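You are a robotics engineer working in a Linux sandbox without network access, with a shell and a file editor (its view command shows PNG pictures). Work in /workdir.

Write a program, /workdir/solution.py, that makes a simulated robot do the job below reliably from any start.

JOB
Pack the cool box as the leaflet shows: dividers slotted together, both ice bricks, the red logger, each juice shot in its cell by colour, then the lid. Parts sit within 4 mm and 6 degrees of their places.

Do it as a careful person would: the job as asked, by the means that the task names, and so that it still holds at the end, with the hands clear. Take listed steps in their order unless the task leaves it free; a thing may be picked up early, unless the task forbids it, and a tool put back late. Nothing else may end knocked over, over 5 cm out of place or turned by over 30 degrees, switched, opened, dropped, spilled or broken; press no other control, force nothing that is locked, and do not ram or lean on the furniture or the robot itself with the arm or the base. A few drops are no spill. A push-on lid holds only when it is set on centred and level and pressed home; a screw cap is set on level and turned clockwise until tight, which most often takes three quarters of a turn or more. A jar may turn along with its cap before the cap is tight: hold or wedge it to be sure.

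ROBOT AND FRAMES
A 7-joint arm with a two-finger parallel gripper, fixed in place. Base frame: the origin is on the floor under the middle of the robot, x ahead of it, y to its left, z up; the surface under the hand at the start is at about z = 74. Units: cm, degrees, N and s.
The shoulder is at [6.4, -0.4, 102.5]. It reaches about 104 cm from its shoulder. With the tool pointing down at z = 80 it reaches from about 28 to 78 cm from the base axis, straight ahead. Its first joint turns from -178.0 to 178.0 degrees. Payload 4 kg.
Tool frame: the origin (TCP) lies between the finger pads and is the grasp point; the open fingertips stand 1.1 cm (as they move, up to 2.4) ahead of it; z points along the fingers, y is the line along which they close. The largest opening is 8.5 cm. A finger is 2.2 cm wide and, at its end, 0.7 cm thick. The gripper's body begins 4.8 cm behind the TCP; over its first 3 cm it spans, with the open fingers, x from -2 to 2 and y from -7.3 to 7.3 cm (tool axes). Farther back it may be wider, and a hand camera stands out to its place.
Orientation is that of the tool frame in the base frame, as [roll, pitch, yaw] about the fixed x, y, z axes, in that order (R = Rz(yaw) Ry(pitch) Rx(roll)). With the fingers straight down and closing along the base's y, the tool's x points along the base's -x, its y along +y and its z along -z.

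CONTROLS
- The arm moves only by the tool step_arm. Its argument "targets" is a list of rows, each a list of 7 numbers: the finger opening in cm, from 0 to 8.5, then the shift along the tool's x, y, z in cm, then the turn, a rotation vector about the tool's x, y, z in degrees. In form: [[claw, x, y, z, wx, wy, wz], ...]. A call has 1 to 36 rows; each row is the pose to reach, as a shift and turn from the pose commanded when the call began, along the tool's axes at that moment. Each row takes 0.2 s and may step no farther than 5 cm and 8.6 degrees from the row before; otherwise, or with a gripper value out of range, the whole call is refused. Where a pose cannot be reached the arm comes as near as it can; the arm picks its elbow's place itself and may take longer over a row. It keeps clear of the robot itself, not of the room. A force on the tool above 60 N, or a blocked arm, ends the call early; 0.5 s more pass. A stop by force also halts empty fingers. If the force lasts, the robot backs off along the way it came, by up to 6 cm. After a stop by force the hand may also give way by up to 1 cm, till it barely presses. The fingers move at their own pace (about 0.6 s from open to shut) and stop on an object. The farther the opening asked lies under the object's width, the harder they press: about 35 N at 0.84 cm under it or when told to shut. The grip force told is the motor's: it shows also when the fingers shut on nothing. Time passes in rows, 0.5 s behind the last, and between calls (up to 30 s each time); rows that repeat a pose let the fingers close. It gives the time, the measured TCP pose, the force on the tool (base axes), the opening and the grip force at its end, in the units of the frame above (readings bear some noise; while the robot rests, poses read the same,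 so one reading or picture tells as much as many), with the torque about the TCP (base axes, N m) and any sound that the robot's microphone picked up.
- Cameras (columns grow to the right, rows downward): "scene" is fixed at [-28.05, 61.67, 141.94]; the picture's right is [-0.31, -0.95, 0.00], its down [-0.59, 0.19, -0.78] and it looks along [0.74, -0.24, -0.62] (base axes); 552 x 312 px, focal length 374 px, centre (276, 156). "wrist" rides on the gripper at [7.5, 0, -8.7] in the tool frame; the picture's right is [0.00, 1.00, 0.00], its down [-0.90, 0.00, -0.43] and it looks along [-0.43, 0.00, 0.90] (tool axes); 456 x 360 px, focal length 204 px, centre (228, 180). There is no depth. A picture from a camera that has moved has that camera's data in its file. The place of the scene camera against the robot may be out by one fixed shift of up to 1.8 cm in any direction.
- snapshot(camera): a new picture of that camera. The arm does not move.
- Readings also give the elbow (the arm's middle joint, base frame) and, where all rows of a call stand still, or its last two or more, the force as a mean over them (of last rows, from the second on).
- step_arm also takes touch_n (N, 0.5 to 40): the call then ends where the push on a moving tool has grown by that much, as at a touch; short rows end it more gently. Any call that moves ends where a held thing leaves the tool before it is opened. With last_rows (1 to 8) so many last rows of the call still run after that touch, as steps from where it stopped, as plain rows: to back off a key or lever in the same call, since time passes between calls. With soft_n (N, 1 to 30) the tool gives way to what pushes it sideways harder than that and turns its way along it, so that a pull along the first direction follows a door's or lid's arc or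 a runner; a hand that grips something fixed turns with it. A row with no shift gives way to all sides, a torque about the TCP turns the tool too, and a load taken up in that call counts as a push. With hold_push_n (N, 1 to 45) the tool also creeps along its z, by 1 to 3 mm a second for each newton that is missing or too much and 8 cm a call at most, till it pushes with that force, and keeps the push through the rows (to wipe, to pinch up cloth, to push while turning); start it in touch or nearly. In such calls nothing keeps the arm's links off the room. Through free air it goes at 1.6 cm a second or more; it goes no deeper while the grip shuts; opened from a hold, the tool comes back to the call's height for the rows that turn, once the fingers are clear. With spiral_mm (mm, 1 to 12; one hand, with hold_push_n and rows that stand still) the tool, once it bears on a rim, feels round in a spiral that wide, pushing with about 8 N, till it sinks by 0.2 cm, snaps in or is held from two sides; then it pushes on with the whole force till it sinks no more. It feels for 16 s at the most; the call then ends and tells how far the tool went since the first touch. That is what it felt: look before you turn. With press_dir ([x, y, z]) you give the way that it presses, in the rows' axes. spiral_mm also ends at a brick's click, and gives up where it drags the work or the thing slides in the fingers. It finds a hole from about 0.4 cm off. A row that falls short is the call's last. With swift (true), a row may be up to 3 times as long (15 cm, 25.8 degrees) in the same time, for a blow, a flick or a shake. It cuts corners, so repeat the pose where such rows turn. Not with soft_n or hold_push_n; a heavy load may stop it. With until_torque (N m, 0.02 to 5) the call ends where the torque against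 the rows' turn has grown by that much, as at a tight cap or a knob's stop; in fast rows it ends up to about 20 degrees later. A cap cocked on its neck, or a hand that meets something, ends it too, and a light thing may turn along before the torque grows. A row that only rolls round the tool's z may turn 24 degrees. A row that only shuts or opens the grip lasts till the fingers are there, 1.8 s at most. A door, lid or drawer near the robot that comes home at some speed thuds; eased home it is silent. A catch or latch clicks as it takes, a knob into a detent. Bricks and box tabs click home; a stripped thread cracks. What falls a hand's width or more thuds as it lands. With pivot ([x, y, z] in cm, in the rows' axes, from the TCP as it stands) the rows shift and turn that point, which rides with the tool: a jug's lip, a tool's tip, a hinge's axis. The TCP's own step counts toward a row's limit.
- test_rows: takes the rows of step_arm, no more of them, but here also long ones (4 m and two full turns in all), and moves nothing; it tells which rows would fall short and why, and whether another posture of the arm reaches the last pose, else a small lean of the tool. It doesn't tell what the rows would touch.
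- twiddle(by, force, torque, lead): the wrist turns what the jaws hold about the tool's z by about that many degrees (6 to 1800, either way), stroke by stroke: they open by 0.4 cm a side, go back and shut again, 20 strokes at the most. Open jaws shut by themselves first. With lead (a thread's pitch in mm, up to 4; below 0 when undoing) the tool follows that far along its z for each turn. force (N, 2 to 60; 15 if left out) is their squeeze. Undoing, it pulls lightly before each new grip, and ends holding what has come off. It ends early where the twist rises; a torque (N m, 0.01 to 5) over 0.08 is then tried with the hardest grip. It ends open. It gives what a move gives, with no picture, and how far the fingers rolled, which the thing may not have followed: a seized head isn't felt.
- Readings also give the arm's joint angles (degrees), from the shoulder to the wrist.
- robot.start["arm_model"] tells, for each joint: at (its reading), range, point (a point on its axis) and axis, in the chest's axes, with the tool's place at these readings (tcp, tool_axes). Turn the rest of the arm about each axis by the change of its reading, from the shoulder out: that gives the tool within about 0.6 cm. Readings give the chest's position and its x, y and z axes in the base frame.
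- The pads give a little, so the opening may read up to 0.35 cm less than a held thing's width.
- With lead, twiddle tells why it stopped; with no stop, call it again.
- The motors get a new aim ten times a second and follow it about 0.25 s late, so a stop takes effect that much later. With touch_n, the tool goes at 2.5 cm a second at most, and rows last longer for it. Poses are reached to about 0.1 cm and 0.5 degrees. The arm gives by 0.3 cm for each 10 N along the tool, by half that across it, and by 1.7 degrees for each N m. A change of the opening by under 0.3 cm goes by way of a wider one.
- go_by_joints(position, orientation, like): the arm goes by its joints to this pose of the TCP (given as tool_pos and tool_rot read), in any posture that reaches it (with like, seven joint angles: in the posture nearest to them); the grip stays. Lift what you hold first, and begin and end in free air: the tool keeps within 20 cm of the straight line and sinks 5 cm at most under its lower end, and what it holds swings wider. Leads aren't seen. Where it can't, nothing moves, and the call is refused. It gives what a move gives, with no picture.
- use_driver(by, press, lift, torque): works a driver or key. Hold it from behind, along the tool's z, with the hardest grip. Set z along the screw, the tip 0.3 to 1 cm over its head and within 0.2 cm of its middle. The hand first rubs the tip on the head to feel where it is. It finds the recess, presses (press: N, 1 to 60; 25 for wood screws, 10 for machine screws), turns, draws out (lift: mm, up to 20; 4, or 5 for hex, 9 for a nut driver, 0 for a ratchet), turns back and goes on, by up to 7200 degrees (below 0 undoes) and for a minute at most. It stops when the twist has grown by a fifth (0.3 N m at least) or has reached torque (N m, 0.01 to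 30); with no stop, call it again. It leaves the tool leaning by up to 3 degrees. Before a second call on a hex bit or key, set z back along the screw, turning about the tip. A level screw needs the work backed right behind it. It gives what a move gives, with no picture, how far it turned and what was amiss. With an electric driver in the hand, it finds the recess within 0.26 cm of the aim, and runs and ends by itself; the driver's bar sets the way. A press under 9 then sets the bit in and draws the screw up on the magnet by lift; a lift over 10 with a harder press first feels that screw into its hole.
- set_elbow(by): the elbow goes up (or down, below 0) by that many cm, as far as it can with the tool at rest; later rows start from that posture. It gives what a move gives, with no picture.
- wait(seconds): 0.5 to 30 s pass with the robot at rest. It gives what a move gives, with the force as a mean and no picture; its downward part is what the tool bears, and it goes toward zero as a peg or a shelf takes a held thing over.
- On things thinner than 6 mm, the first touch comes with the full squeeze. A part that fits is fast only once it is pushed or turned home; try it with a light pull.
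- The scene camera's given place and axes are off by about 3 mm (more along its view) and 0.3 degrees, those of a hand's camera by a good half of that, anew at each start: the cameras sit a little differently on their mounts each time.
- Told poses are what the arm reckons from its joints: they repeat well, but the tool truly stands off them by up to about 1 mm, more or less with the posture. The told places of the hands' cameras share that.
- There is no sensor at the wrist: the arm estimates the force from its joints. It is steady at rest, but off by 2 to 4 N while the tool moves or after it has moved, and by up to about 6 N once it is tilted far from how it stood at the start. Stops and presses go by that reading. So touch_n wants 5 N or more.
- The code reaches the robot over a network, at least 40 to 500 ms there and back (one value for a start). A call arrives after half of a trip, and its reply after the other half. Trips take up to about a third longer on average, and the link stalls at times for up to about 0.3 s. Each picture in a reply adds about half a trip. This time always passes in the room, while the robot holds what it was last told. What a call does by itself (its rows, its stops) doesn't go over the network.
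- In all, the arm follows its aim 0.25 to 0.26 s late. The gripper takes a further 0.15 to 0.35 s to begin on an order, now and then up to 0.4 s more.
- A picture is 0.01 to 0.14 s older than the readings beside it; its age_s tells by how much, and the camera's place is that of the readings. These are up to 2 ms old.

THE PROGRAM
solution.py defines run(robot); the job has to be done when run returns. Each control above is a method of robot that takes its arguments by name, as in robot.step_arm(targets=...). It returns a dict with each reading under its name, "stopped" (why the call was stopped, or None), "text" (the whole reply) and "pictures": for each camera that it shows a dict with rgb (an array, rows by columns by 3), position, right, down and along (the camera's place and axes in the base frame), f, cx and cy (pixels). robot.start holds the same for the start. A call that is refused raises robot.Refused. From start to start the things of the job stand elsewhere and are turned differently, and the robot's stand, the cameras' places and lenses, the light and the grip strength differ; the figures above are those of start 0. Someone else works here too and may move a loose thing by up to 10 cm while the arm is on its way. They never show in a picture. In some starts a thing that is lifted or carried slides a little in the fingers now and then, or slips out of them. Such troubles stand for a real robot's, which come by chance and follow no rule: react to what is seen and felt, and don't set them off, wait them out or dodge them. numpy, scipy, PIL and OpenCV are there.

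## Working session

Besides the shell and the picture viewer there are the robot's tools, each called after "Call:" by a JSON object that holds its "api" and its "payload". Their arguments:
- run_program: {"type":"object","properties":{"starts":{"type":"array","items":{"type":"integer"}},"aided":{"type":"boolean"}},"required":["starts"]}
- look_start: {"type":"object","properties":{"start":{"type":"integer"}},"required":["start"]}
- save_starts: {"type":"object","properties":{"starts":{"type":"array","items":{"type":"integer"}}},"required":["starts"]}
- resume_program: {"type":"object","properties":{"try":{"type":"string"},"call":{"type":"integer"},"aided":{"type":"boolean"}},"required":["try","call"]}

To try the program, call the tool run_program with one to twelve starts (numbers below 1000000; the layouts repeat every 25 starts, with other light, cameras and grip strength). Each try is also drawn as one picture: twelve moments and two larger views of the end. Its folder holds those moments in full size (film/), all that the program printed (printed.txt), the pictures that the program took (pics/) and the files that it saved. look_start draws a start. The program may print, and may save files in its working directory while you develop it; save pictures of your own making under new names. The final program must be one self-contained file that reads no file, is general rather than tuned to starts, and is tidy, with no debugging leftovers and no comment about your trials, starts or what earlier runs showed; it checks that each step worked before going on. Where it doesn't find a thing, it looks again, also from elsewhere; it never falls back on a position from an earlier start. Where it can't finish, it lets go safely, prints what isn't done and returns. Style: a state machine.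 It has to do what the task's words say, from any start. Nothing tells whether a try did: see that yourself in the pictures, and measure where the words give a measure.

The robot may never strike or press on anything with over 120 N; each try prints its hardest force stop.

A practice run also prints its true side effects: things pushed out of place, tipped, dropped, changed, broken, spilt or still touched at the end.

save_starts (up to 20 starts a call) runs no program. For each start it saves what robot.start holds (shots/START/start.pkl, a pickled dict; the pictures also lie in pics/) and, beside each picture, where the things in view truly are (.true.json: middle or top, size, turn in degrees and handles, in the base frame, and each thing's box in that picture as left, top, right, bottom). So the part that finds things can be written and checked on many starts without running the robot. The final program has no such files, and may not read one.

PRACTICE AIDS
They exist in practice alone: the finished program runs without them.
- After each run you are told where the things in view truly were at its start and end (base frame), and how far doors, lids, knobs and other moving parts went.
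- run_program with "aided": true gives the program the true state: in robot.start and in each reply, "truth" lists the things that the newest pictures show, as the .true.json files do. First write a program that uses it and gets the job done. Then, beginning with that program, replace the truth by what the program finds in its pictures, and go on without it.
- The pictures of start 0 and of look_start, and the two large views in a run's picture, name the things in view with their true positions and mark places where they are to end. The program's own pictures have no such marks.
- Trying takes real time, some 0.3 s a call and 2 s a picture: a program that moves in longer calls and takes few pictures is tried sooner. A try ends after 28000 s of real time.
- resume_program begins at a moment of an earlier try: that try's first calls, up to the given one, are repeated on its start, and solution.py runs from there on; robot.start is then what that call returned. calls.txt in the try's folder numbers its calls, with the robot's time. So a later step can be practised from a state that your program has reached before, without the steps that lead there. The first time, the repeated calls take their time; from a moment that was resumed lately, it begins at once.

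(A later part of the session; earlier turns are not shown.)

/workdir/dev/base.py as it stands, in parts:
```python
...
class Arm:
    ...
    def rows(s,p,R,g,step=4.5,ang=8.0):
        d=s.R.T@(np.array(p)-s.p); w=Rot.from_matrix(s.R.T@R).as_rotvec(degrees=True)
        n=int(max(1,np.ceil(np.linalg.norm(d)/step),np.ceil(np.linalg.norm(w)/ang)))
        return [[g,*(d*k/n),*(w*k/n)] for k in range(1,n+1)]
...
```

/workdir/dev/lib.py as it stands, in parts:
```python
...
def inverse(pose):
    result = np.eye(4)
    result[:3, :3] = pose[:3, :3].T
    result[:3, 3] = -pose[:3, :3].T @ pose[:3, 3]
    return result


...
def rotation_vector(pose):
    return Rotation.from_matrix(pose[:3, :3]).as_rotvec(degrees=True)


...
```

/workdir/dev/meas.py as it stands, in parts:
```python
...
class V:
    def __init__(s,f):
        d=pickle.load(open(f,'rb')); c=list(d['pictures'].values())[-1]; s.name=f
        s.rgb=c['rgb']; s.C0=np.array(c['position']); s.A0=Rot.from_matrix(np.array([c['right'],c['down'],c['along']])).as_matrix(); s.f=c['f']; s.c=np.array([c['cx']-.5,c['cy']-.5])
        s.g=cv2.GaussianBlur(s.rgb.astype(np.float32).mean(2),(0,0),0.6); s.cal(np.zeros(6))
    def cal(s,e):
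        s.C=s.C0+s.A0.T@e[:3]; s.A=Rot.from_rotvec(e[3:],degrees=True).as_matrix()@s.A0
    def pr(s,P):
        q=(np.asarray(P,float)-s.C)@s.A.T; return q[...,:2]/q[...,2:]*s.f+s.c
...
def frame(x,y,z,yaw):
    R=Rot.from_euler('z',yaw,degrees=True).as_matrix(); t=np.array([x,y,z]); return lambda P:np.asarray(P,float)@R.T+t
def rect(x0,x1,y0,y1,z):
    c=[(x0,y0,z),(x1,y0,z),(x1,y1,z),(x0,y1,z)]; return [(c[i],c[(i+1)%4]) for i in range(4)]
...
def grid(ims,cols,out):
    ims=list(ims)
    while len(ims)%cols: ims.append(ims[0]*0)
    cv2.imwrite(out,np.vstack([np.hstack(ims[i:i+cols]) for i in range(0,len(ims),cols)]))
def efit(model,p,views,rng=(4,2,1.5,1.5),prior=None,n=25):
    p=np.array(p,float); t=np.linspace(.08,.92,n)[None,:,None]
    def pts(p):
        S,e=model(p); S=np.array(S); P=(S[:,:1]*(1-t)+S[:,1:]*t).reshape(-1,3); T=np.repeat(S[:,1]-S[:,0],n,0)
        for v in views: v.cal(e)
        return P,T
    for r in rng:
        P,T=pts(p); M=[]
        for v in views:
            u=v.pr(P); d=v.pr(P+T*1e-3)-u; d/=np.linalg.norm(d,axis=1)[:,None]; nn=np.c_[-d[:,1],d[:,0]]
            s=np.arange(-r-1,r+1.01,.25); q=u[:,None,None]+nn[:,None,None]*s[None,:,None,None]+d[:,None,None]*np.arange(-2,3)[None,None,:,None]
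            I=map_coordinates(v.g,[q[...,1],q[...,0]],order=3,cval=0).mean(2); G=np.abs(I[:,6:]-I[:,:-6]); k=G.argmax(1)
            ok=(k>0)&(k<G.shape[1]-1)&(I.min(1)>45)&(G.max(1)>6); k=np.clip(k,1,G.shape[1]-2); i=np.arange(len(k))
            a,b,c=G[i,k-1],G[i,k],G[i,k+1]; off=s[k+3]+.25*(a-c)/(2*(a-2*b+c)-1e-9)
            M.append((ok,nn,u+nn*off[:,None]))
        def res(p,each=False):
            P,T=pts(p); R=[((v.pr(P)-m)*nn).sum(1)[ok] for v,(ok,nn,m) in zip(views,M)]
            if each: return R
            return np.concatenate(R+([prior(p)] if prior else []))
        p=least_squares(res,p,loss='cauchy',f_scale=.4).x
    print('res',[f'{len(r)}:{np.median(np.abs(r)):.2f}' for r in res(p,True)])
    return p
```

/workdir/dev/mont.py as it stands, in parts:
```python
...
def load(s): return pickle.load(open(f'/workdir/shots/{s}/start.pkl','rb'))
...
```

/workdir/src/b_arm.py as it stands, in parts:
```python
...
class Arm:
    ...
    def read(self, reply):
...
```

Call:
{"api": "run_program", "payload": {"starts": [21,4,7,10,11,16,18,24], "aided": true}}

```text
start 21: the program ran to its end; ended at 77 s after 43 calls; force stops 0; side effects: none; picture: runs/009_start21/film.png
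truly, at the start (base frame, cm): white cool box middle [58.4, 4.2, 79.7], turned -10.0 degrees; white foam lid middle [67.8, 31.3, 76.1], turned -82.0 degrees; long card divider middle [46.6, 27.8, 77.9], turned -91.0 degrees; short card divider middle [43.1, 33.6, 77.9], turned -91.0 degrees; short card divider middle [42.9, 22.2, 77.9], turned -91.0 degrees; short card divider middle [39.5, 33.7, 77.9], turned -91.0 degrees; red temperature logger middle [40.2, 23.0, 78.9], turned 75.0 degrees; blue ice brick middle [59.8, -20.2, 78.8], turned -90.0 degrees; blue ice brick middle [65.8, -20.2, 78.8], turned -90.0 degrees; orange juice shot middle [52.4, -17.4, 78.6], turned -90.0 degrees; green juice shot middle [40.0, -0.3, 78.2], turned -160.0 degrees; green juice shot middle [52.4, -23.0, 78.6], turned -16.0 degrees; orange juice shot middle [40.3, -33.7, 78.2], turned -17.0 degrees; purple juice shot middle [45.2, -17.4, 78.6], turned 58.0 degrees; orange juice shot middle [46.1, -25.1, 78.6], turned -40.0 degrees; orange juice shot middle [53.0, -10.5, 78.6], turned -102.0 degrees
truly, at the end (base frame, cm): white cool box middle [58.4, 4.2, 79.7], turned -10.0 degrees; white foam lid middle [67.8, 31.3, 76.1], turned -82.0 degrees; long card divider middle [46.6, 27.8, 77.9], turned -91.0 degrees; short card divider middle [43.1, 33.6, 77.9], turned -91.0 degrees; short card divider middle [42.9, 22.2, 77.9], turned -91.0 degrees; short card divider middle [39.5, 33.7, 77.9], turned -91.0 degrees; red temperature logger middle [40.2, 23.0, 78.9], turned 75.0 degrees; blue ice brick middle [59.8, -20.2, 78.8], turned -90.0 degrees; blue ice brick middle [65.8, -20.2, 78.8], turned -90.0 degrees; orange juice shot middle [52.4, -17.4, 78.6], turned -90.0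 degrees; green juice shot middle [40.0, -0.3, 78.2], turned -160.0 degrees; green juice shot middle [52.4, -23.0, 78.6], turned -16.0 degrees; orange juice shot middle [40.3, -33.7, 78.2], turned -17.0 degrees; purple juice shot middle [45.2, -17.4, 78.6], turned 58.0 degrees; orange juice shot middle [46.1, -25.1, 78.6], turned -40.0 degrees; orange juice shot middle [53.0, -10.5, 78.6], turned -102.0 degrees

start 4: the program ran to its end; ended at 58 s after 43 calls; force stops 0; side effects: none; picture: runs/009_start4/film.png
truly, at the start (base frame, cm): white cool box middle [47.5, 49.1, 79.7], turned 144.0 degrees; white foam lid middle [29.9, 70.3, 76.1], turned -51.0 degrees; long card divider middle [17.7, 58.8, 77.9], turned -45.0 degrees; short card divider middle [11.2, 60.2, 77.9], turned -45.0 degrees; short card divider middle [19.2, 52.2, 77.9], turned -45.0 degrees; short card divider middle [8.6, 57.7, 77.9], turned -45.0 degrees; red temperature logger middle [27.6, 44.3, 78.1], turned -58.0 degrees; blue ice brick middle [63.6, 28.0, 78.8], turned -45.0 degrees; blue ice brick middle [67.9, 32.2, 78.8], turned -45.0 degrees; orange juice shot middle [56.4, 24.7, 78.6], turned -45.0 degrees; green juice shot middle [47.4, 23.6, 78.6], turned -8.0 degrees; green juice shot middle [59.5, 19.8, 78.6], turned -122.0 degrees; orange juice shot middle [54.4, 6.5, 78.2], turned -69.0 degrees; purple juice shot middle [39.6, 26.7, 78.2], turned -100.0 degrees; orange juice shot middle [55.3, 15.7, 78.6], turned 140.0 degrees; orange juice shot middle [52.5, 28.7, 78.6], turned 177.0 degrees
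truly, at the end (base frame, cm): white cool box middle [47.5, 49.1, 79.7], turned 144.0 degrees; white foam lid middle [29.9, 70.3, 76.1], turned -51.0 degrees; long card divider middle [17.7, 58.8, 77.9], turned -45.0 degrees; short card divider middle [11.2, 60.2, 77.9], turned -45.0 degrees; short card divider middle [19.2, 52.2, 77.9], turned -45.0 degrees; short card divider middle [8.6, 57.7, 77.9], turned -45.0 degrees; red temperature logger middle [27.6, 44.3, 78.1], turned -58.0 degrees; blue ice brick middle [63.6, 28.0, 78.8], turned -45.0 degrees; blue ice brick middle [67.9, 32.2, 78.8], turned -45.0 degrees; orange juice shot middle [56.4, 24.7, 78.6], turned -45.0 degrees; green juice shot middle [47.4, 23.6, 78.6], turned -8.0 degrees; green juice shot middle [59.5, 19.8, 78.6], turned -122.0 degrees; orange juice shot middle [54.4, 6.5, 78.2], turned -69.0 degrees; purple juice shot middle [39.6, 26.7, 78.2], turned -100.0 degrees; orange juice shot middle [55.3, 15.7, 78.6], turned 140.0 degrees; orange juice shot middle [52.5, 28.7, 78.6], turned 177.0 degrees

start 7: the program ran to its end; ended at 64 s after 43 calls; force stops 0; side effects: none; picture: runs/009_start7/film.png
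truly, at the start (base frame, cm): white cool box middle [50.4, 42.0, 79.7], turned 51.0 degrees; white foam lid middle [34.1, 65.0, 76.1], turned 147.0 degrees; long card divider middle [21.1, 56.3, 77.9], turned -40.0 degrees; short card divider middle [14.4, 57.2, 77.9], turned -40.0 degrees; short card divider middle [23.2, 49.9, 77.9], turned -40.0 degrees; short card divider middle [12.1, 54.5, 77.9], turned -40.0 degrees; red temperature logger middle [34.4, 34.4, 78.1], turned -174.0 degrees; blue ice brick middle [66.1, 24.2, 78.8], turned -46.0 degrees; blue ice brick middle [70.4, 28.3, 78.8], turned -46.0 degrees; orange juice shot middle [58.9, 21.0, 78.6], turned -46.0 degrees; green juice shot middle [49.8, 20.0, 78.6], turned -9.0 degrees; green juice shot middle [64.4, 14.0, 78.6], turned -52.0 degrees; orange juice shot middle [77.8, 3.3, 78.2], turned -37.0 degrees; purple juice shot middle [53.7, 16.0, 78.6], turned 102.0 degrees; orange juice shot middle [57.6, 12.0, 78.6], turned 139.0 degrees; orange juice shot middle [55.0, 25.0, 78.6], turned 176.0 degrees
truly, at the end (base frame, cm): white cool box middle [50.4, 42.0, 79.7], turned 51.0 degrees; white foam lid middle [34.1, 65.0, 76.1], turned 147.0 degrees; long card divider middle [21.1, 56.3, 77.9], turned -40.0 degrees; short card divider middle [14.4, 57.2, 77.9], turned -40.0 degrees; short card divider middle [23.2, 49.9, 77.9], turned -40.0 degrees; short card divider middle [12.1, 54.5, 77.9], turned -40.0 degrees; red temperature logger middle [34.4, 34.4, 78.1], turned -174.0 degrees; blue ice brick middle [66.1, 24.2, 78.8], turned -46.0 degrees; blue ice brick middle [70.4, 28.3, 78.8], turned -46.0 degrees; orange juice shot middle [58.9, 21.0, 78.6], turned -46.0 degrees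; green juice shot middle [49.8, 20.0, 78.6], turned -9.0 degrees; green juice shot middle [64.4, 14.0, 78.6], turned -52.0 degrees; orange juice shot middle [77.8, 3.3, 78.2], turned -37.0 degrees; purple juice shot middle [53.7, 16.0, 78.6], turned 102.0 degrees; orange juice shot middle [57.6, 12.0, 78.6], turned 139.0 degrees; orange juice shot middle [55.0, 25.0, 78.6], turned 176.0 degrees

start 10: the program ran to its end; ended at 68 s after 43 calls; force stops 0; side effects: none; picture: runs/009_start10/film.png
truly, at the start (base frame, cm): white cool box middle [57.7, 50.0, 79.7], turned 35.0 degrees; white foam lid middle [45.7, 75.1, 76.1], turned 117.0 degrees; long card divider middle [28.3, 60.1, 77.9], turned -48.0 degrees; short card divider middle [21.8, 62.0, 77.9], turned -48.0 degrees; short card divider middle [29.4, 53.5, 77.9], turned -48.0 degrees; short card divider middle [19.1, 59.6, 77.9], turned -48.0 degrees; red temperature logger middle [40.5, 39.2, 78.1], turned -55.0 degrees; blue ice brick middle [74.2, 31.5, 78.8], turned -45.0 degrees; blue ice brick middle [78.5, 35.8, 78.8], turned -45.0 degrees; orange juice shot middle [67.0, 28.3, 78.6], turned -45.0 degrees; green juice shot middle [48.1, 34.5, 78.2], turned -59.0 degrees; green juice shot middle [71.0, 24.3, 78.6], turned 29.0 degrees; orange juice shot middle [71.2, 14.9, 78.6], turned -160.0 degrees; purple juice shot middle [54.6, 19.8, 78.2], turned -121.0 degrees; orange juice shot middle [61.2, 13.5, 78.2], turned -164.0 degrees; orange juice shot middle [63.1, 32.2, 78.6], turned 177.0 degrees
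truly, at the end (base frame, cm): white cool box middle [57.7, 50.0, 79.7], turned 35.0 degrees; white foam lid middle [45.7, 75.1, 76.1], turned 117.0 degrees; long card divider middle [28.3, 60.1, 77.9], turned -48.0 degrees; short card divider middle [21.8, 62.0, 77.9], turned -48.0 degrees; short card divider middle [29.4, 53.5, 77.9], turned -48.0 degrees; short card divider middle [19.1, 59.6, 77.9], turned -48.0 degrees; red temperature logger middle [40.5, 39.2, 78.1], turned -55.0 degrees; blue ice brick middle [74.2, 31.5, 78.8], turned -45.0 degrees; blue ice brick middle [78.5, 35.8, 78.8], turned -45.0 degrees; orange juice shot middle [67.0, 28.3, 78.6], turned -45.0 degrees; green juice shot middle [48.1, 34.5, 78.2], turned -59.0 degrees; green juice shot middle [71.0, 24.3, 78.6], turned 29.0 degrees; orange juice shot middle [71.2, 14.9, 78.6], turned -160.0 degrees; purple juice shot middle [54.6, 19.8, 78.2], turned -121.0 degrees; orange juice shot middle [61.2, 13.5, 78.2], turned -164.0 degrees; orange juice shot middle [63.1, 32.2, 78.6], turned 177.0 degrees

start 11: the program ran to its end; ended at 76 s after 43 calls; force stops 0; side effects: none; picture: runs/009_start11/film.png
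truly, at the start (base frame, cm): white cool box middle [55.5, 39.3, 79.7], turned 45.0 degrees; white foam lid middle [38.2, 65.9, 76.1], turned 58.0 degrees; long card divider middle [28.0, 50.4, 77.9], turned -39.0 degrees; short card divider middle [21.3, 51.2, 77.9], turned -39.0 degrees; short card divider middle [30.2, 44.0, 77.9], turned -39.0 degrees; short card divider middle [19.1, 48.4, 77.9], turned -39.0 degrees; red temperature logger middle [32.1, 29.6, 78.1], turned 116.0 degrees; blue ice brick middle [70.7, 20.9, 78.8], turned -45.0 degrees; blue ice brick middle [75.0, 25.2, 78.8], turned -45.0 degrees; orange juice shot middle [63.5, 17.7, 78.6], turned -45.0 degrees; green juice shot middle [40.3, 23.3, 78.2], turned -61.0 degrees; green juice shot middle [67.5, 13.7, 78.6], turned 29.0 degrees; orange juice shot middle [60.4, -0.1, 78.2], turned 6.0 degrees; purple juice shot middle [58.4, 12.6, 78.6], turned 103.0 degrees; orange juice shot middle [63.4, 7.0, 78.6], turned -156.0 degrees; orange juice shot middle [59.4, 22.5, 78.6], turned 17.0 degrees
truly, at the end (base frame, cm): white cool box middle [55.5, 39.3, 79.7], turned 45.0 degrees; white foam lid middle [38.2, 65.9, 76.1], turned 58.0 degrees; long card divider middle [28.0, 50.4, 77.9], turned -39.0 degrees; short card divider middle [21.3, 51.2, 77.9], turned -39.0 degrees; short card divider middle [30.2, 44.0, 77.9], turned -39.0 degrees; short card divider middle [19.1, 48.4, 77.9], turned -39.0 degrees; red temperature logger middle [32.1, 29.6, 78.1], turned 116.0 degrees; blue ice brick middle [70.7, 20.9, 78.8], turned -45.0 degrees; blue ice brick middle [75.0, 25.2, 78.8], turned -45.0 degrees; orange juice shot middle [63.5, 17.7, 78.6], turned -45.0 degrees; green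 juice shot middle [40.3, 23.3, 78.2], turned -61.0 degrees; green juice shot middle [67.5, 13.7, 78.6], turned 29.0 degrees; orange juice shot middle [60.4, -0.1, 78.2], turned 6.0 degrees; purple juice shot middle [58.4, 12.6, 78.6], turned 103.0 degrees; orange juice shot middle [63.4, 7.0, 78.6], turned -156.0 degrees; orange juice shot middle [59.4, 22.5, 78.6], turned 17.0 degrees

start 16: the program ran to its end; ended at 67 s after 43 calls; force stops 0; side effects: none; picture: runs/009_start16/film.png
truly, at the start (base frame, cm): white cool box middle [44.4, 55.3, 79.7], turned 48.0 degrees; white foam lid middle [27.6, 83.0, 76.1], turned 30.0 degrees; long card divider middle [13.9, 68.2, 77.9], turned -42.0 degrees; short card divider middle [7.3, 69.3, 77.9], turned -42.0 degrees; short card divider middle [15.8, 61.7, 77.9], turned -42.0 degrees; short card divider middle [4.9, 66.7, 77.9], turned -42.0 degrees; red temperature logger middle [28.1, 46.9, 78.1], turned -167.0 degrees; blue ice brick middle [60.1, 38.6, 78.8], turned -45.0 degrees; blue ice brick middle [64.3, 42.9, 78.8], turned -45.0 degrees; orange juice shot middle [52.9, 35.4, 78.6], turned -45.0 degrees; green juice shot middle [43.8, 34.2, 78.6], turned -8.0 degrees; green juice shot middle [60.5, 31.5, 78.6], turned -105.0 degrees; orange juice shot middle [63.6, 15.7, 78.2], turned 74.0 degrees; purple juice shot middle [47.8, 30.3, 78.6], turned 103.0 degrees; orange juice shot middle [51.8, 26.3, 78.6], turned 140.0 degrees; orange juice shot middle [49.7, 41.6, 78.6], turned -141.0 degrees
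truly, at the end (base frame, cm): white cool box middle [44.4, 55.3, 79.7], turned 48.0 degrees; white foam lid middle [27.6, 83.0, 76.1], turned 30.0 degrees; long card divider middle [13.9, 68.2, 77.9], turned -42.0 degrees; short card divider middle [7.3, 69.3, 77.9], turned -42.0 degrees; short card divider middle [15.8, 61.7, 77.9], turned -42.0 degrees; short card divider middle [4.9, 66.7, 77.9], turned -42.0 degrees; red temperature logger middle [28.1, 46.9, 78.1], turned -167.0 degrees; blue ice brick middle [60.1, 38.6, 78.8], turned -45.0 degrees; blue ice brick middle [64.3, 42.9, 78.8], turned -45.0 degrees; orange juice shot middle [52.9, 35.4, 78.6], turned -45.0 degrees; green juice shot middle [43.8, 34.2, 78.6], turned -8.0 degrees; green juice shot middle [60.5, 31.5, 78.6], turned -105.0 degrees; orange juice shot middle [63.6, 15.7, 78.2], turned 74.0 degrees; purple juice shot middle [47.8, 30.3, 78.6], turned 103.0 degrees; orange juice shot middle [51.8, 26.3, 78.6], turned 140.0 degrees; orange juice shot middle [49.7, 41.6, 78.6], turned -141.0 degrees

start 18: the program ran to its end; ended at 62 s after 43 calls; force stops 0; side effects: none; picture: runs/009_start18/film.png
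truly, at the start (base frame, cm): white cool box middle [39.4, 40.8, 79.7], turned 133.0 degrees; white foam lid middle [30.3, 69.7, 76.1], turned -43.0 degrees; long card divider middle [17.8, 60.0, 77.9], turned -46.0 degrees; short card divider middle [11.2, 61.6, 77.9], turned -46.0 degrees; short card divider middle [19.2, 53.5, 77.9], turned -46.0 degrees; short card divider middle [8.7, 59.1, 77.9], turned -46.0 degrees; red temperature logger middle [13.5, 46.8, 78.1], turned 150.0 degrees; blue ice brick middle [63.6, 28.0, 78.8], turned -45.0 degrees; blue ice brick middle [67.9, 32.2, 78.8], turned -45.0 degrees; orange juice shot middle [56.4, 24.7, 78.6], turned -45.0 degrees; green juice shot middle [47.4, 23.6, 78.6], turned -8.0 degrees; green juice shot middle [60.4, 20.8, 78.6], turned 29.0 degrees; orange juice shot middle [55.3, 5.2, 78.2], turned 99.0 degrees; purple juice shot middle [51.3, 19.7, 78.6], turned 103.0 degrees; orange juice shot middle [47.7, 12.6, 78.2], turned -63.0 degrees; orange juice shot middle [52.5, 28.7, 78.6], turned 177.0 degrees
truly, at the end (base frame, cm): white cool box middle [39.4, 40.8, 79.7], turned 133.0 degrees; white foam lid middle [30.3, 69.7, 76.1], turned -43.0 degrees; long card divider middle [17.8, 60.0, 77.9], turned -46.0 degrees; short card divider middle [11.2, 61.6, 77.9], turned -46.0 degrees; short card divider middle [19.2, 53.5, 77.9], turned -46.0 degrees; short card divider middle [8.7, 59.1, 77.9], turned -46.0 degrees; red temperature logger middle [13.5, 46.8, 78.1], turned 150.0 degrees; blue ice brick middle [63.6, 28.0, 78.8], turned -45.0 degrees; blue ice brick middle [67.9, 32.2, 78.8], turned -45.0 degrees; orange juice shot middle [56.4, 24.7, 78.6], turned -45.0 degrees; green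 juice shot middle [47.4, 23.6, 78.6], turned -8.0 degrees; green juice shot middle [60.4, 20.8, 78.6], turned 29.0 degrees; orange juice shot middle [55.3, 5.2, 78.2], turned 99.0 degrees; purple juice shot middle [51.3, 19.7, 78.6], turned 103.0 degrees; orange juice shot middle [47.7, 12.6, 78.2], turned -63.0 degrees; orange juice shot middle [52.5, 28.7, 78.6], turned 177.0 degrees

start 24: the program ran to its end; ended at 71 s after 43 calls; force stops 0; side effects: none; picture: runs/009_start24/film.png
truly, at the start (base frame, cm): white cool box middle [46.2, 43.4, 79.7], turned 44.0 degrees; white foam lid middle [32.4, 66.5, 76.1], turned 121.0 degrees; long card divider middle [16.2, 53.2, 77.9], turned -65.0 degrees; short card divider middle [10.6, 56.8, 77.9], turned -65.0 degrees; short card divider middle [15.4, 46.5, 77.9], turned -65.0 degrees; short card divider middle [7.3, 55.3, 77.9], turned -65.0 degrees; red temperature logger middle [33.0, 34.4, 78.1], turned 172.0 degrees; blue ice brick middle [60.1, 24.5, 78.8], turned -45.0 degrees; blue ice brick middle [64.3, 28.7, 78.8], turned -45.0 degrees; orange juice shot middle [52.9, 21.2, 78.6], turned -45.0 degrees; green juice shot middle [32.7, 22.7, 78.2], turned -14.0 degrees; green juice shot middle [56.9, 17.3, 78.6], turned 29.0 degrees; orange juice shot middle [67.4, 6.4, 78.2], turned -128.0 degrees; purple juice shot middle [46.6, 14.6, 78.6], turned -142.0 degrees; orange juice shot middle [46.5, 6.4, 78.2], turned -143.0 degrees; orange juice shot middle [48.9, 25.2, 78.6], turned 177.0 degrees
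truly, at the end (base frame, cm): white cool box middle [46.2, 43.4, 79.7], turned 44.0 degrees; white foam lid middle [32.4, 66.5, 76.1], turned 121.0 degrees; long card divider middle [16.2, 53.2, 77.9], turned -65.0 degrees; short card divider middle [10.6, 56.8, 77.9], turned -65.0 degrees; short card divider middle [15.4, 46.5, 77.9], turned -65.0 degrees; short card divider middle [7.3, 55.3, 77.9], turned -65.0 degrees; red temperature logger middle [33.0, 34.4, 78.1], turned 172.0 degrees; blue ice brick middle [60.1, 24.5, 78.8], turned -45.0 degrees; blue ice brick middle [64.3, 28.7, 78.8], turned -45.0 degrees; orange juice shot middle [52.9, 21.2, 78.6], turned -45.0 degrees; green juice shot middle [32.7, 22.7, 78.2], turned -14.0 degrees; green juice shot middle [56.9, 17.3, 78.6], turned 29.0 degrees; orange juice shot middle [67.4, 6.4, 78.2], turned -128.0 degrees; purple juice shot middle [46.6, 14.6, 78.6], turned -142.0 degrees; orange juice shot middle [46.5, 6.4, 78.2], turned -143.0 degrees; orange juice shot middle [48.9, 25.2, 78.6], turned 177.0 degrees
```

```bash
cd /workdir && head -4 runs/009_start21/log.txt; head -2 runs/009_start1[01]/log.txt | cut -c1-200; cd dev; cat > d1.py <<'E'
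from lib import *
import pickle,glob
np.set_printoptions(precision=3,suppress=True,linewidth=150)
M=np.eye(4); M[:3,:3]=np.array([[0,1,0],[-0.90263,0,-0.43044],[-0.43044,0,0.90263]]).T; M[:3,3]=[7.5,0,-8.65]
def cam(p):
    T=np.eye(4); T[:3,:3]=np.array([p['right'],p['down'],p['along']]).T; T[:3,3]=p['position']; return T
ims=[]
for f in sorted(glob.glob('../runs/009*/data.pkl')):
    d=pickle.load(open(f,'rb')); A=[];B=[]
    for r in d['recs']:
        t=cam(r['pic'])@inverse(M)
        a=inverse(r['aim'])@t; b=inverse(r['pose'])@t
        A.append(np.r_[a[:3,3],rotation_vector(a)]);B.append(np.r_[b[:3,3],rotation_vector(b)])
    print(f[8:19],'aim',np.mean(A,0),np.std(A,0),'\n            read',np.mean(B,0),np.std(B,0))
    ims+=[d['recs'][0]['pic']['rgb'][:,:,::-1]]
d=pickle.load(open('../runs/009_start11/data.pkl','rb'))
ims+=[r['pic']['rgb'][:,:,::-1] for r in d['recs'][-4:]]
cv2.imwrite('../view/a.png',np.vstack([np.hstack(ims[i:i+4]) for i in range(0,12,4)]))
E
python3 d1.py
```

```text
survey0 True [ 0.03 -0.03 -0.01  0.15 -0.1  -0.1 ] [ 0.6  6.2 -4.3 89.9  0.5 58.5 -0.2] [ 4.61  5.97  0.   90.26  0.01 58.26 -0.02] 8.2
survey1 None [-0.01  0.05 -0.02  0.12  0.    0.18] [-21.7   5.7  15.9  90.7  -2.9  58.4   2.6] [-35.39   5.96   0.    90.27   0.01  58.26  -0.02] 11.7
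survey2 None [-0.02 -0.01  0.02  0.19 -0.   -0.19] [ 18.8   7.1 -23.6  89.6   4.1  58.4  -3.1] [39.61  5.98  0.   90.26  0.01 58.26 -0.01] 16.6
lid None [-0.02  0.05  0.02  0.17  0.    0.07] [ 20.4  35.1  -9.4  95.2  12.3  24.9 -10. ] [26.88 34.52  0.   95.56  0.01 24.42 -0.02] 20.0
==> runs/009_start10/log.txt <==
survey0 True [-0.01 -0.    0.01  0.13 -0.1  -0.06] [39.9  6.2 -4.3 90.   0.4 58.4  0. ] [44.03  5.96  0.   90.28 -0.01 58.26  0.01] 8.6
survey1 None [-0.03  0.03 -0.02  0.03  0.2  -0.06] [16.2  5.6 14.  90.9 -2.4 58.1  2.4] [ 4.02  5.97  0.   90.27 -0.01 58.26  0.02] 11.7

==> runs/009_start11/log.txt <==
survey0 None [ 0.04  0.04 -0.07 -0.16 -0.2   0.13] [53.2  5.8 17.  90.4 -2.7 58.8  2.5] [38.45  5.97  0.   90.28  0.   58.24 -0.  ] 4.9
survey1 None [-0.05 -0.07 -0.    0.18  0.1   0.04] [34.2  6.1 41.  91.5 -7.  58.5  6.4] [-1.55  5.97  0.   90.28  0.   58.24  0.  ] 9.1
009_start10 aim [-0.056  0.032  0.011  0.058 -0.015 -0.006] [0.04  0.031 0.044 0.117 0.121 0.115] 
            read [-0.034  0.024  0.015  0.035 -0.024 -0.001] [0.024 0.016 0.017 0.037 0.054 0.034]
009_start11 aim [ 0.031 -0.013  0.005  0.068  0.038 -0.006] [0.048 0.073 0.047 0.147 0.138 0.14 ] 
            read [ 0.005 -0.022  0.024  0.058  0.101 -0.051] [0.031 0.038 0.024 0.064 0.068 0.122]
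009_start16 aim [-0.065 -0.03   0.045  0.036 -0.046 -0.048] [0.054 0.046 0.054 0.109 0.124 0.083] 
            read [-0.044 -0.022  0.026 -0.036 -0.015 -0.028] [0.043 0.024 0.037 0.062 0.063 0.053]
009_start18 aim [ 0.008 -0.013 -0.037  0.018 -0.124 -0.026] [0.049 0.053 0.042 0.143 0.182 0.087] 
            read [-0.016 -0.009 -0.012 -0.069 -0.061  0.033] [0.022 0.029 0.02  0.103 0.077 0.05 ]
009_start21 aim [-0.01  -0.004  0.024  0.123  0.048  0.042] [0.026 0.038 0.031 0.13  0.103 0.142] 
            read [-0.006 -0.014  0.026  0.019  0.022  0.062] [0.027 0.036 0.031 0.044 0.085 0.058]
009_start24 aim [-0.076 -0.001  0.018  0.054 -0.074  0.012] [0.035 0.042 0.035 0.114 0.151 0.119] 
            read [-0.062  0.006 -0.    -0.047 -0.016  0.036] [0.04  0.028 0.026 0.042 0.071 0.08 ]
009_start4/ aim [-0.074  0.006  0.02  -0.038 -0.016  0.056] [0.044 0.051 0.047 0.125 0.134 0.114] 
            read [-0.033  0.016 -0.023 -0.038  0.036  0.039] [0.034 0.018 0.015 0.042 0.042 0.025]
009_start7/ aim [-0.015  0.045  0.005 -0.063 -0.078  0.027] [0.065 0.042 0.035 0.145 0.155 0.119] 
            read [-0.041  0.041 -0.021 -0.077 -0.073  0.019] [0.04  0.036 0.027 0.081 0.087 0.078]
```

View /workdir/view/a.png

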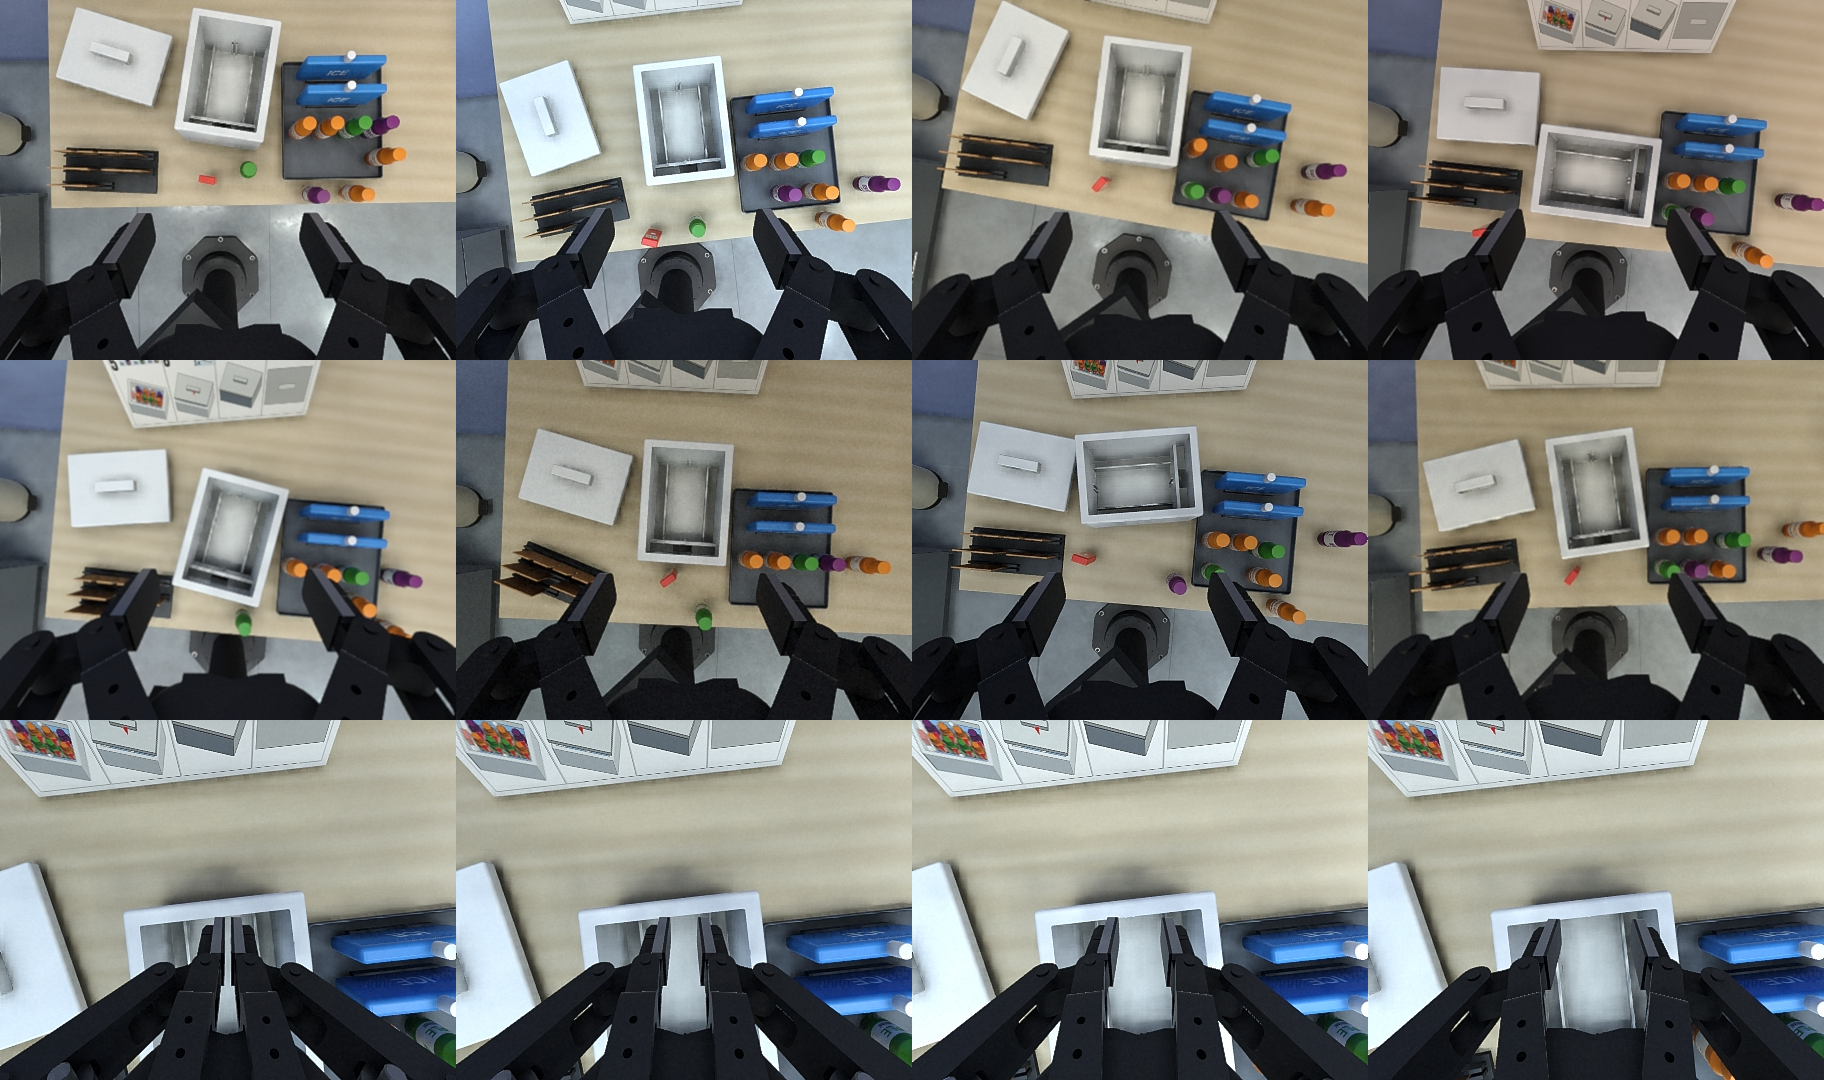

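```bash
cd /workdir/dev && python3 - <<'E'
s=open('meas.py').read()
s=s.replace("d=pickle.load(open(f,'rb')); c=list(d['pictures'].values())[-1]; s.name=f","c=f if isinstance(f,dict) else list(pickle.load(open(f,'rb'))['pictures'].values())[-1]; s.name=f if isinstance(f,str) else 'xxxxxxxx'")
s=s.replace("    print('res'","    if 0: print('res'")
open('meas.py','w').write(s)
E
cat > cal2.py <<'E'
from meas import *
import glob,re
_,E,C0,A0=pickle.load(open('cal.pkl','rb'))
out={}
for f in sorted(glob.glob('../runs/00[89]*/data.pkl')):
    if '008_start21' in f: continue
    s=int(re.search(r'start(\d+)',f)[1]); d=pickle.load(open(f,'rb'))
    b=[t for t in d['start']['truth'] if 'cool box' in t['name']][0]
    vs=[V(r['pic']) for r in d['recs'] if r['name'][:3] in('box','sur')]
    def model(p):
        F=frame(p[0],p[1],85.4,p[2]); return [F(s) for s in rect(-p[3],p[3],-p[4],p[4],0)],p[5:11]
    p=efit(model,[*b['centre'][:2],b['yaw'],10.1,7,*E[s]],vs,rng=(4,3,2,1.5),prior=lambda p:p[5:11]*1.0)
    q=np.array([efit(lambda q:model(np.r_[q,p[3:]]),p[:3],[v],rng=(2,1.5))-p[:3] for v in vs])
    print(s,p[:3]-[*b['centre'][:2],b['yaw']],p[3:5],q.std(0),'\n   ',p[5:],'\n   ',E[s]); out[s]=p
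pickle.dump(out,open('ba.pkl','wb'))
E
python3 cal2.py 2>/dev/null
```

```text
1 [-0.006  0.063  0.379] [10.091  6.988] [0.012 0.01  0.041] 
    [-0.098 -0.01  -0.024 -0.139 -0.207  0.079] 
    [-0.041  0.022  0.08  -0.202  0.021  0.035]
14 [0.061 0.036 0.499] [10.058  6.971] [0.014 0.007 0.038] 
    [-0.028  0.049  0.153  0.034 -0.077  0.038] 
    [-0.034  0.065  0.126  0.063 -0.049 -0.045]
10 [ 0.025 -0.062  0.26 ] [10.091  6.99 ] [0.015 0.012 0.047] 
    [-0.047 -0.05   0.186 -0.045 -0.268 -0.17 ] 
    [-0.021 -0.031  0.221 -0.371 -0.137 -0.108]
11 [0.058 0.128 0.218] [10.071  6.979] [0.01  0.014 0.05 ] 
    [-0.012  0.053 -0.243  0.01   0.021  0.146] 
    [-0.005  0.042 -0.155  0.208  0.053  0.19 ]
16 [-0.077  0.015 -0.034] [10.085  6.981] [0.008 0.017 0.033] 
    [-0.113 -0.08  -0.264  0.013 -0.021 -0.017] 
    [-0.094 -0.093 -0.171 -0.082  0.093 -0.141]
18 [0.024 0.039 0.224] [10.1    6.993] [0.015 0.027 0.062] 
    [ 0.063  0.123 -0.104 -0.103  0.095  0.102] 
    [ 0.004  0.058 -0.02   0.107  0.031  0.005]
21 [-0.018 -0.101  0.026] [10.055  6.956] [0.017 0.015 0.057] 
    [-0.151  0.193  0.016 -0.213  0.132  0.13 ] 
    [-0.124  0.081  0.091  0.12   0.357  0.027]
24 [-0.01  -0.019 -0.31 ] [10.09   6.989] [0.006 0.009 0.031] 
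    [-0.129 -0.195 -0.217  0.08   0.05   0.003] 
    [-0.091 -0.132 -0.083 -0.156  0.21  -0.095]
4 [ 0.014 -0.046  0.338] [10.082  6.99 ] [0.032 0.019 0.046] 
    [ 0.167 -0.016  0.069 -0.097 -0.123  0.161] 
    [ 0.124 -0.058  0.11  -0.121 -0.276  0.046]
7 [ 0.032 -0.023  0.313] [10.093  6.989] [0.01  0.015 0.057] 
    [-0.163 -0.121 -0.399 -0.162  0.074  0.017] 
    [-0.134 -0.127 -0.26  -0.271  0.23  -0.07 ]
```

```bash
cd /workdir/dev && cat > cal3.py <<'E'
from meas import *
import glob,re
_,E,C0,A0=pickle.load(open('cal.pkl','rb'))
for f in sorted(glob.glob('../runs/00[89]*/data.pkl')):
    if '008_start21' in f: continue
    s=int(re.search(r'start(\d+)',f)[1]); d=pickle.load(open(f,'rb'))
    b=[t for t in d['start']['truth'] if 'cool box' in t['name']][0]
    vs=[V(r['pic']) for r in d['recs'] if r['name'][:3] in('box','sur')]
    o=[]
    for gam in (1,2.2):
        for v in vs: v.g=cv2.GaussianBlur((255*(v.rgb.astype(np.float32).mean(2)/255)**gam)+(0 if gam==1 else 40*(v.rgb.mean(2)>45)).astype(np.float32) if gam!=1 else v.rgb.astype(np.float32).mean(2),(0,0),.6)
        def model(p):
            F=frame(p[0],p[1],p[11],p[2]); return [F(s) for s in rect(-p[3],p[3],-p[4],p[4],0)],p[5:11]
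        p=efit(model,[*b['centre'][:2],b['yaw'],10.1,7,*E[s],85.4],vs,rng=(4,3,2,1.5),prior=lambda p:p[5:11]*1.0)
        o+=[p[3],p[4],p[11],p[7]]
    print(s,np.array(o),E[s][2].round(3))
E
python3 cal3.py 2>/dev/null
```

```text
1 [10.082  6.984 85.323  0.065 10.095  6.994 85.335  0.043] 0.08
14 [10.061  6.97  85.434  0.119 10.067  6.976 85.437  0.111] 0.126
10 [10.089  6.993 85.274  0.305 10.097  6.999 85.273  0.299] 0.221
11 [10.06   6.976 85.17  -0.008 10.064  6.979 85.162 -0.002] -0.155
16 [10.079  6.981 85.237 -0.1   10.093  6.99  85.245 -0.115] -0.171
18 [10.092  6.99  85.236  0.066 10.104  6.999 85.236  0.056] -0.02
21 [10.04   6.952 85.199  0.223 10.062  6.969 85.222  0.186] 0.091
24 [10.092  6.99  85.434 -0.252 10.103  6.997 85.437 -0.266] -0.083
4 [10.087  6.988 85.256  0.197 10.089  6.989 85.248  0.204] 0.11
7 [10.09   6.988 85.36  -0.357 10.109  7.002 85.365 -0.375] -0.26
```

```bash
cd /workdir/dev && cat > col.py <<'E'
from meas import *
import glob,re
np.set_printoptions(precision=2,suppress=True,linewidth=200)
ba=pickle.load(open('ba.pkl','rb')); rows={}; ims=[]
for f in sorted(glob.glob('../runs/00[89]*/data.pkl')):
    if '008_start21' in f: continue
    s=int(re.search(r'start(\d+)',f)[1]); d=pickle.load(open(f,'rb')); p=ba[s]
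    vs={r['name']:V(r['pic']) for r in d['recs']}
    for v in vs.values(): v.cal(p[5:11])
    def col(v,P):
        u=v.pr(np.atleast_2d(P)); return np.median([[map_coordinates(v.rgb[...,c].astype(float),[[q[1]],[q[0]]],order=1)[0] for c in range(3)] for q in u],0)
    F=frame(p[0],p[1],85.4,p[2]); rim=F([(x,y,0) for x in (-5,0,5) for y in (-7.8,7.8)])
    w=col(vs['survey0'],rim); print(s,'rim',w,[col(vs[k],rim).mean().round() for k in ('survey1','survey2','box0','box1')])
    for t in d['start']['truth']:
        c=np.array([*t['centre'][:2],t['foot_top_z'][1]]); n=t['name'].split()[0]; G=frame(*c,t['yaw'])
        if n=='white' and 'lid' in t['name']: rows.setdefault('lid',[]).append(col(vs['survey2'],G([(x,y,-2) for x in (-8,8) for y in (-5,5)]))/w); rows.setdefault('table',[]).append(col(vs['survey0'],F([(x,y,-11.4) for x in (-25,25) for y in (-5,0,5)]))/w)
        if n in('orange','green','purple'): rows.setdefault(n,[]).append(col(vs['survey1'],c)/w)
        if n=='red': rows.setdefault(n,[]).append(col(vs['logger'],c)/w)
        if n=='blue': rows.setdefault(n,[]).append(col(vs['brick'],G([(-4,0,-1.4),(4,0,-1.4)]))/w)
        if n=='long': rows.setdefault(n,[]).append(col(vs['rack'],G([(-2,0,0),(2,0,0)]))/w); rows.setdefault('cardside',[]).append(col(vs['rack'],G([(-2,0,-2),(2,0,-2)]))/w)
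    if s in (7,11): ims+=[vs[k].rgb[:,:,::-1] for k in ('rack','rack2','logger','shots2')]
for k,v in rows.items(): print(k,np.percentile(v,[10,50,90],axis=0).ravel())
grid(ims,4,'../view/a.png')
E
python3 col.py
```

```text
1 rim [219.26 221.66 216.19] [np.float64(187.0), np.float64(205.0), np.float64(163.0), np.float64(204.0)]
14 rim [185.15 187.93 190.2 ] [np.float64(0.0), np.float64(98.0), np.float64(180.0), np.float64(188.0)]
10 rim [224.11 225.96 225.22] [np.float64(112.0), np.float64(118.0), np.float64(198.0), np.float64(207.0)]
11 rim [234.8  253.74 254.2 ] [np.float64(236.0), np.float64(251.0), np.float64(239.0), np.float64(242.0)]
16 rim [221.86 222.81 215.23] [np.float64(105.0), np.float64(207.0), np.float64(175.0), np.float64(190.0)]
18 rim [199.32 194.13 191.48] [np.float64(105.0), np.float64(205.0), np.float64(191.0), np.float64(180.0)]
21 rim [220.58 228.7  232.48] [np.float64(228.0), np.float64(203.0), np.float64(188.0), np.float64(210.0)]
24 rim [182.29 186.42 182.85] [np.float64(177.0), np.float64(192.0), np.float64(164.0), np.float64(172.0)]
4 rim [184.22 193.21 198.56] [np.float64(87.0), np.float64(194.0), np.float64(174.0), np.float64(187.0)]
7 rim [193.72 194.64 188.12] [np.float64(188.0), np.float64(217.0), np.float64(172.0), np.float64(190.0)]
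lid [0.92 0.92 0.92 0.98 0.98 1.   1.01 1.02 1.02]
table [0.4  0.3  0.25 0.76 0.7  0.6  0.83 0.75 0.63]
long [0.61 0.49 0.35 0.67 0.53 0.39 0.75 0.58 0.43]
cardside [0.28 0.2  0.12 0.31 0.23 0.16 0.35 0.25 0.17]
red [0.8  0.26 0.24 0.87 0.29 0.27 0.92 0.31 0.28]
blue [0.25 0.53 0.8  0.28 0.56 0.85 0.34 0.59 0.93]
orange [0.97 0.59 0.19 1.03 0.63 0.22 1.1  0.68 0.31]
green [0.13 0.13 0.15 0.35 0.69 0.29 0.42 0.75 0.36]
purple [0.57 0.26 0.54 0.6  0.28 0.57 0.65 0.35 0.61]
```

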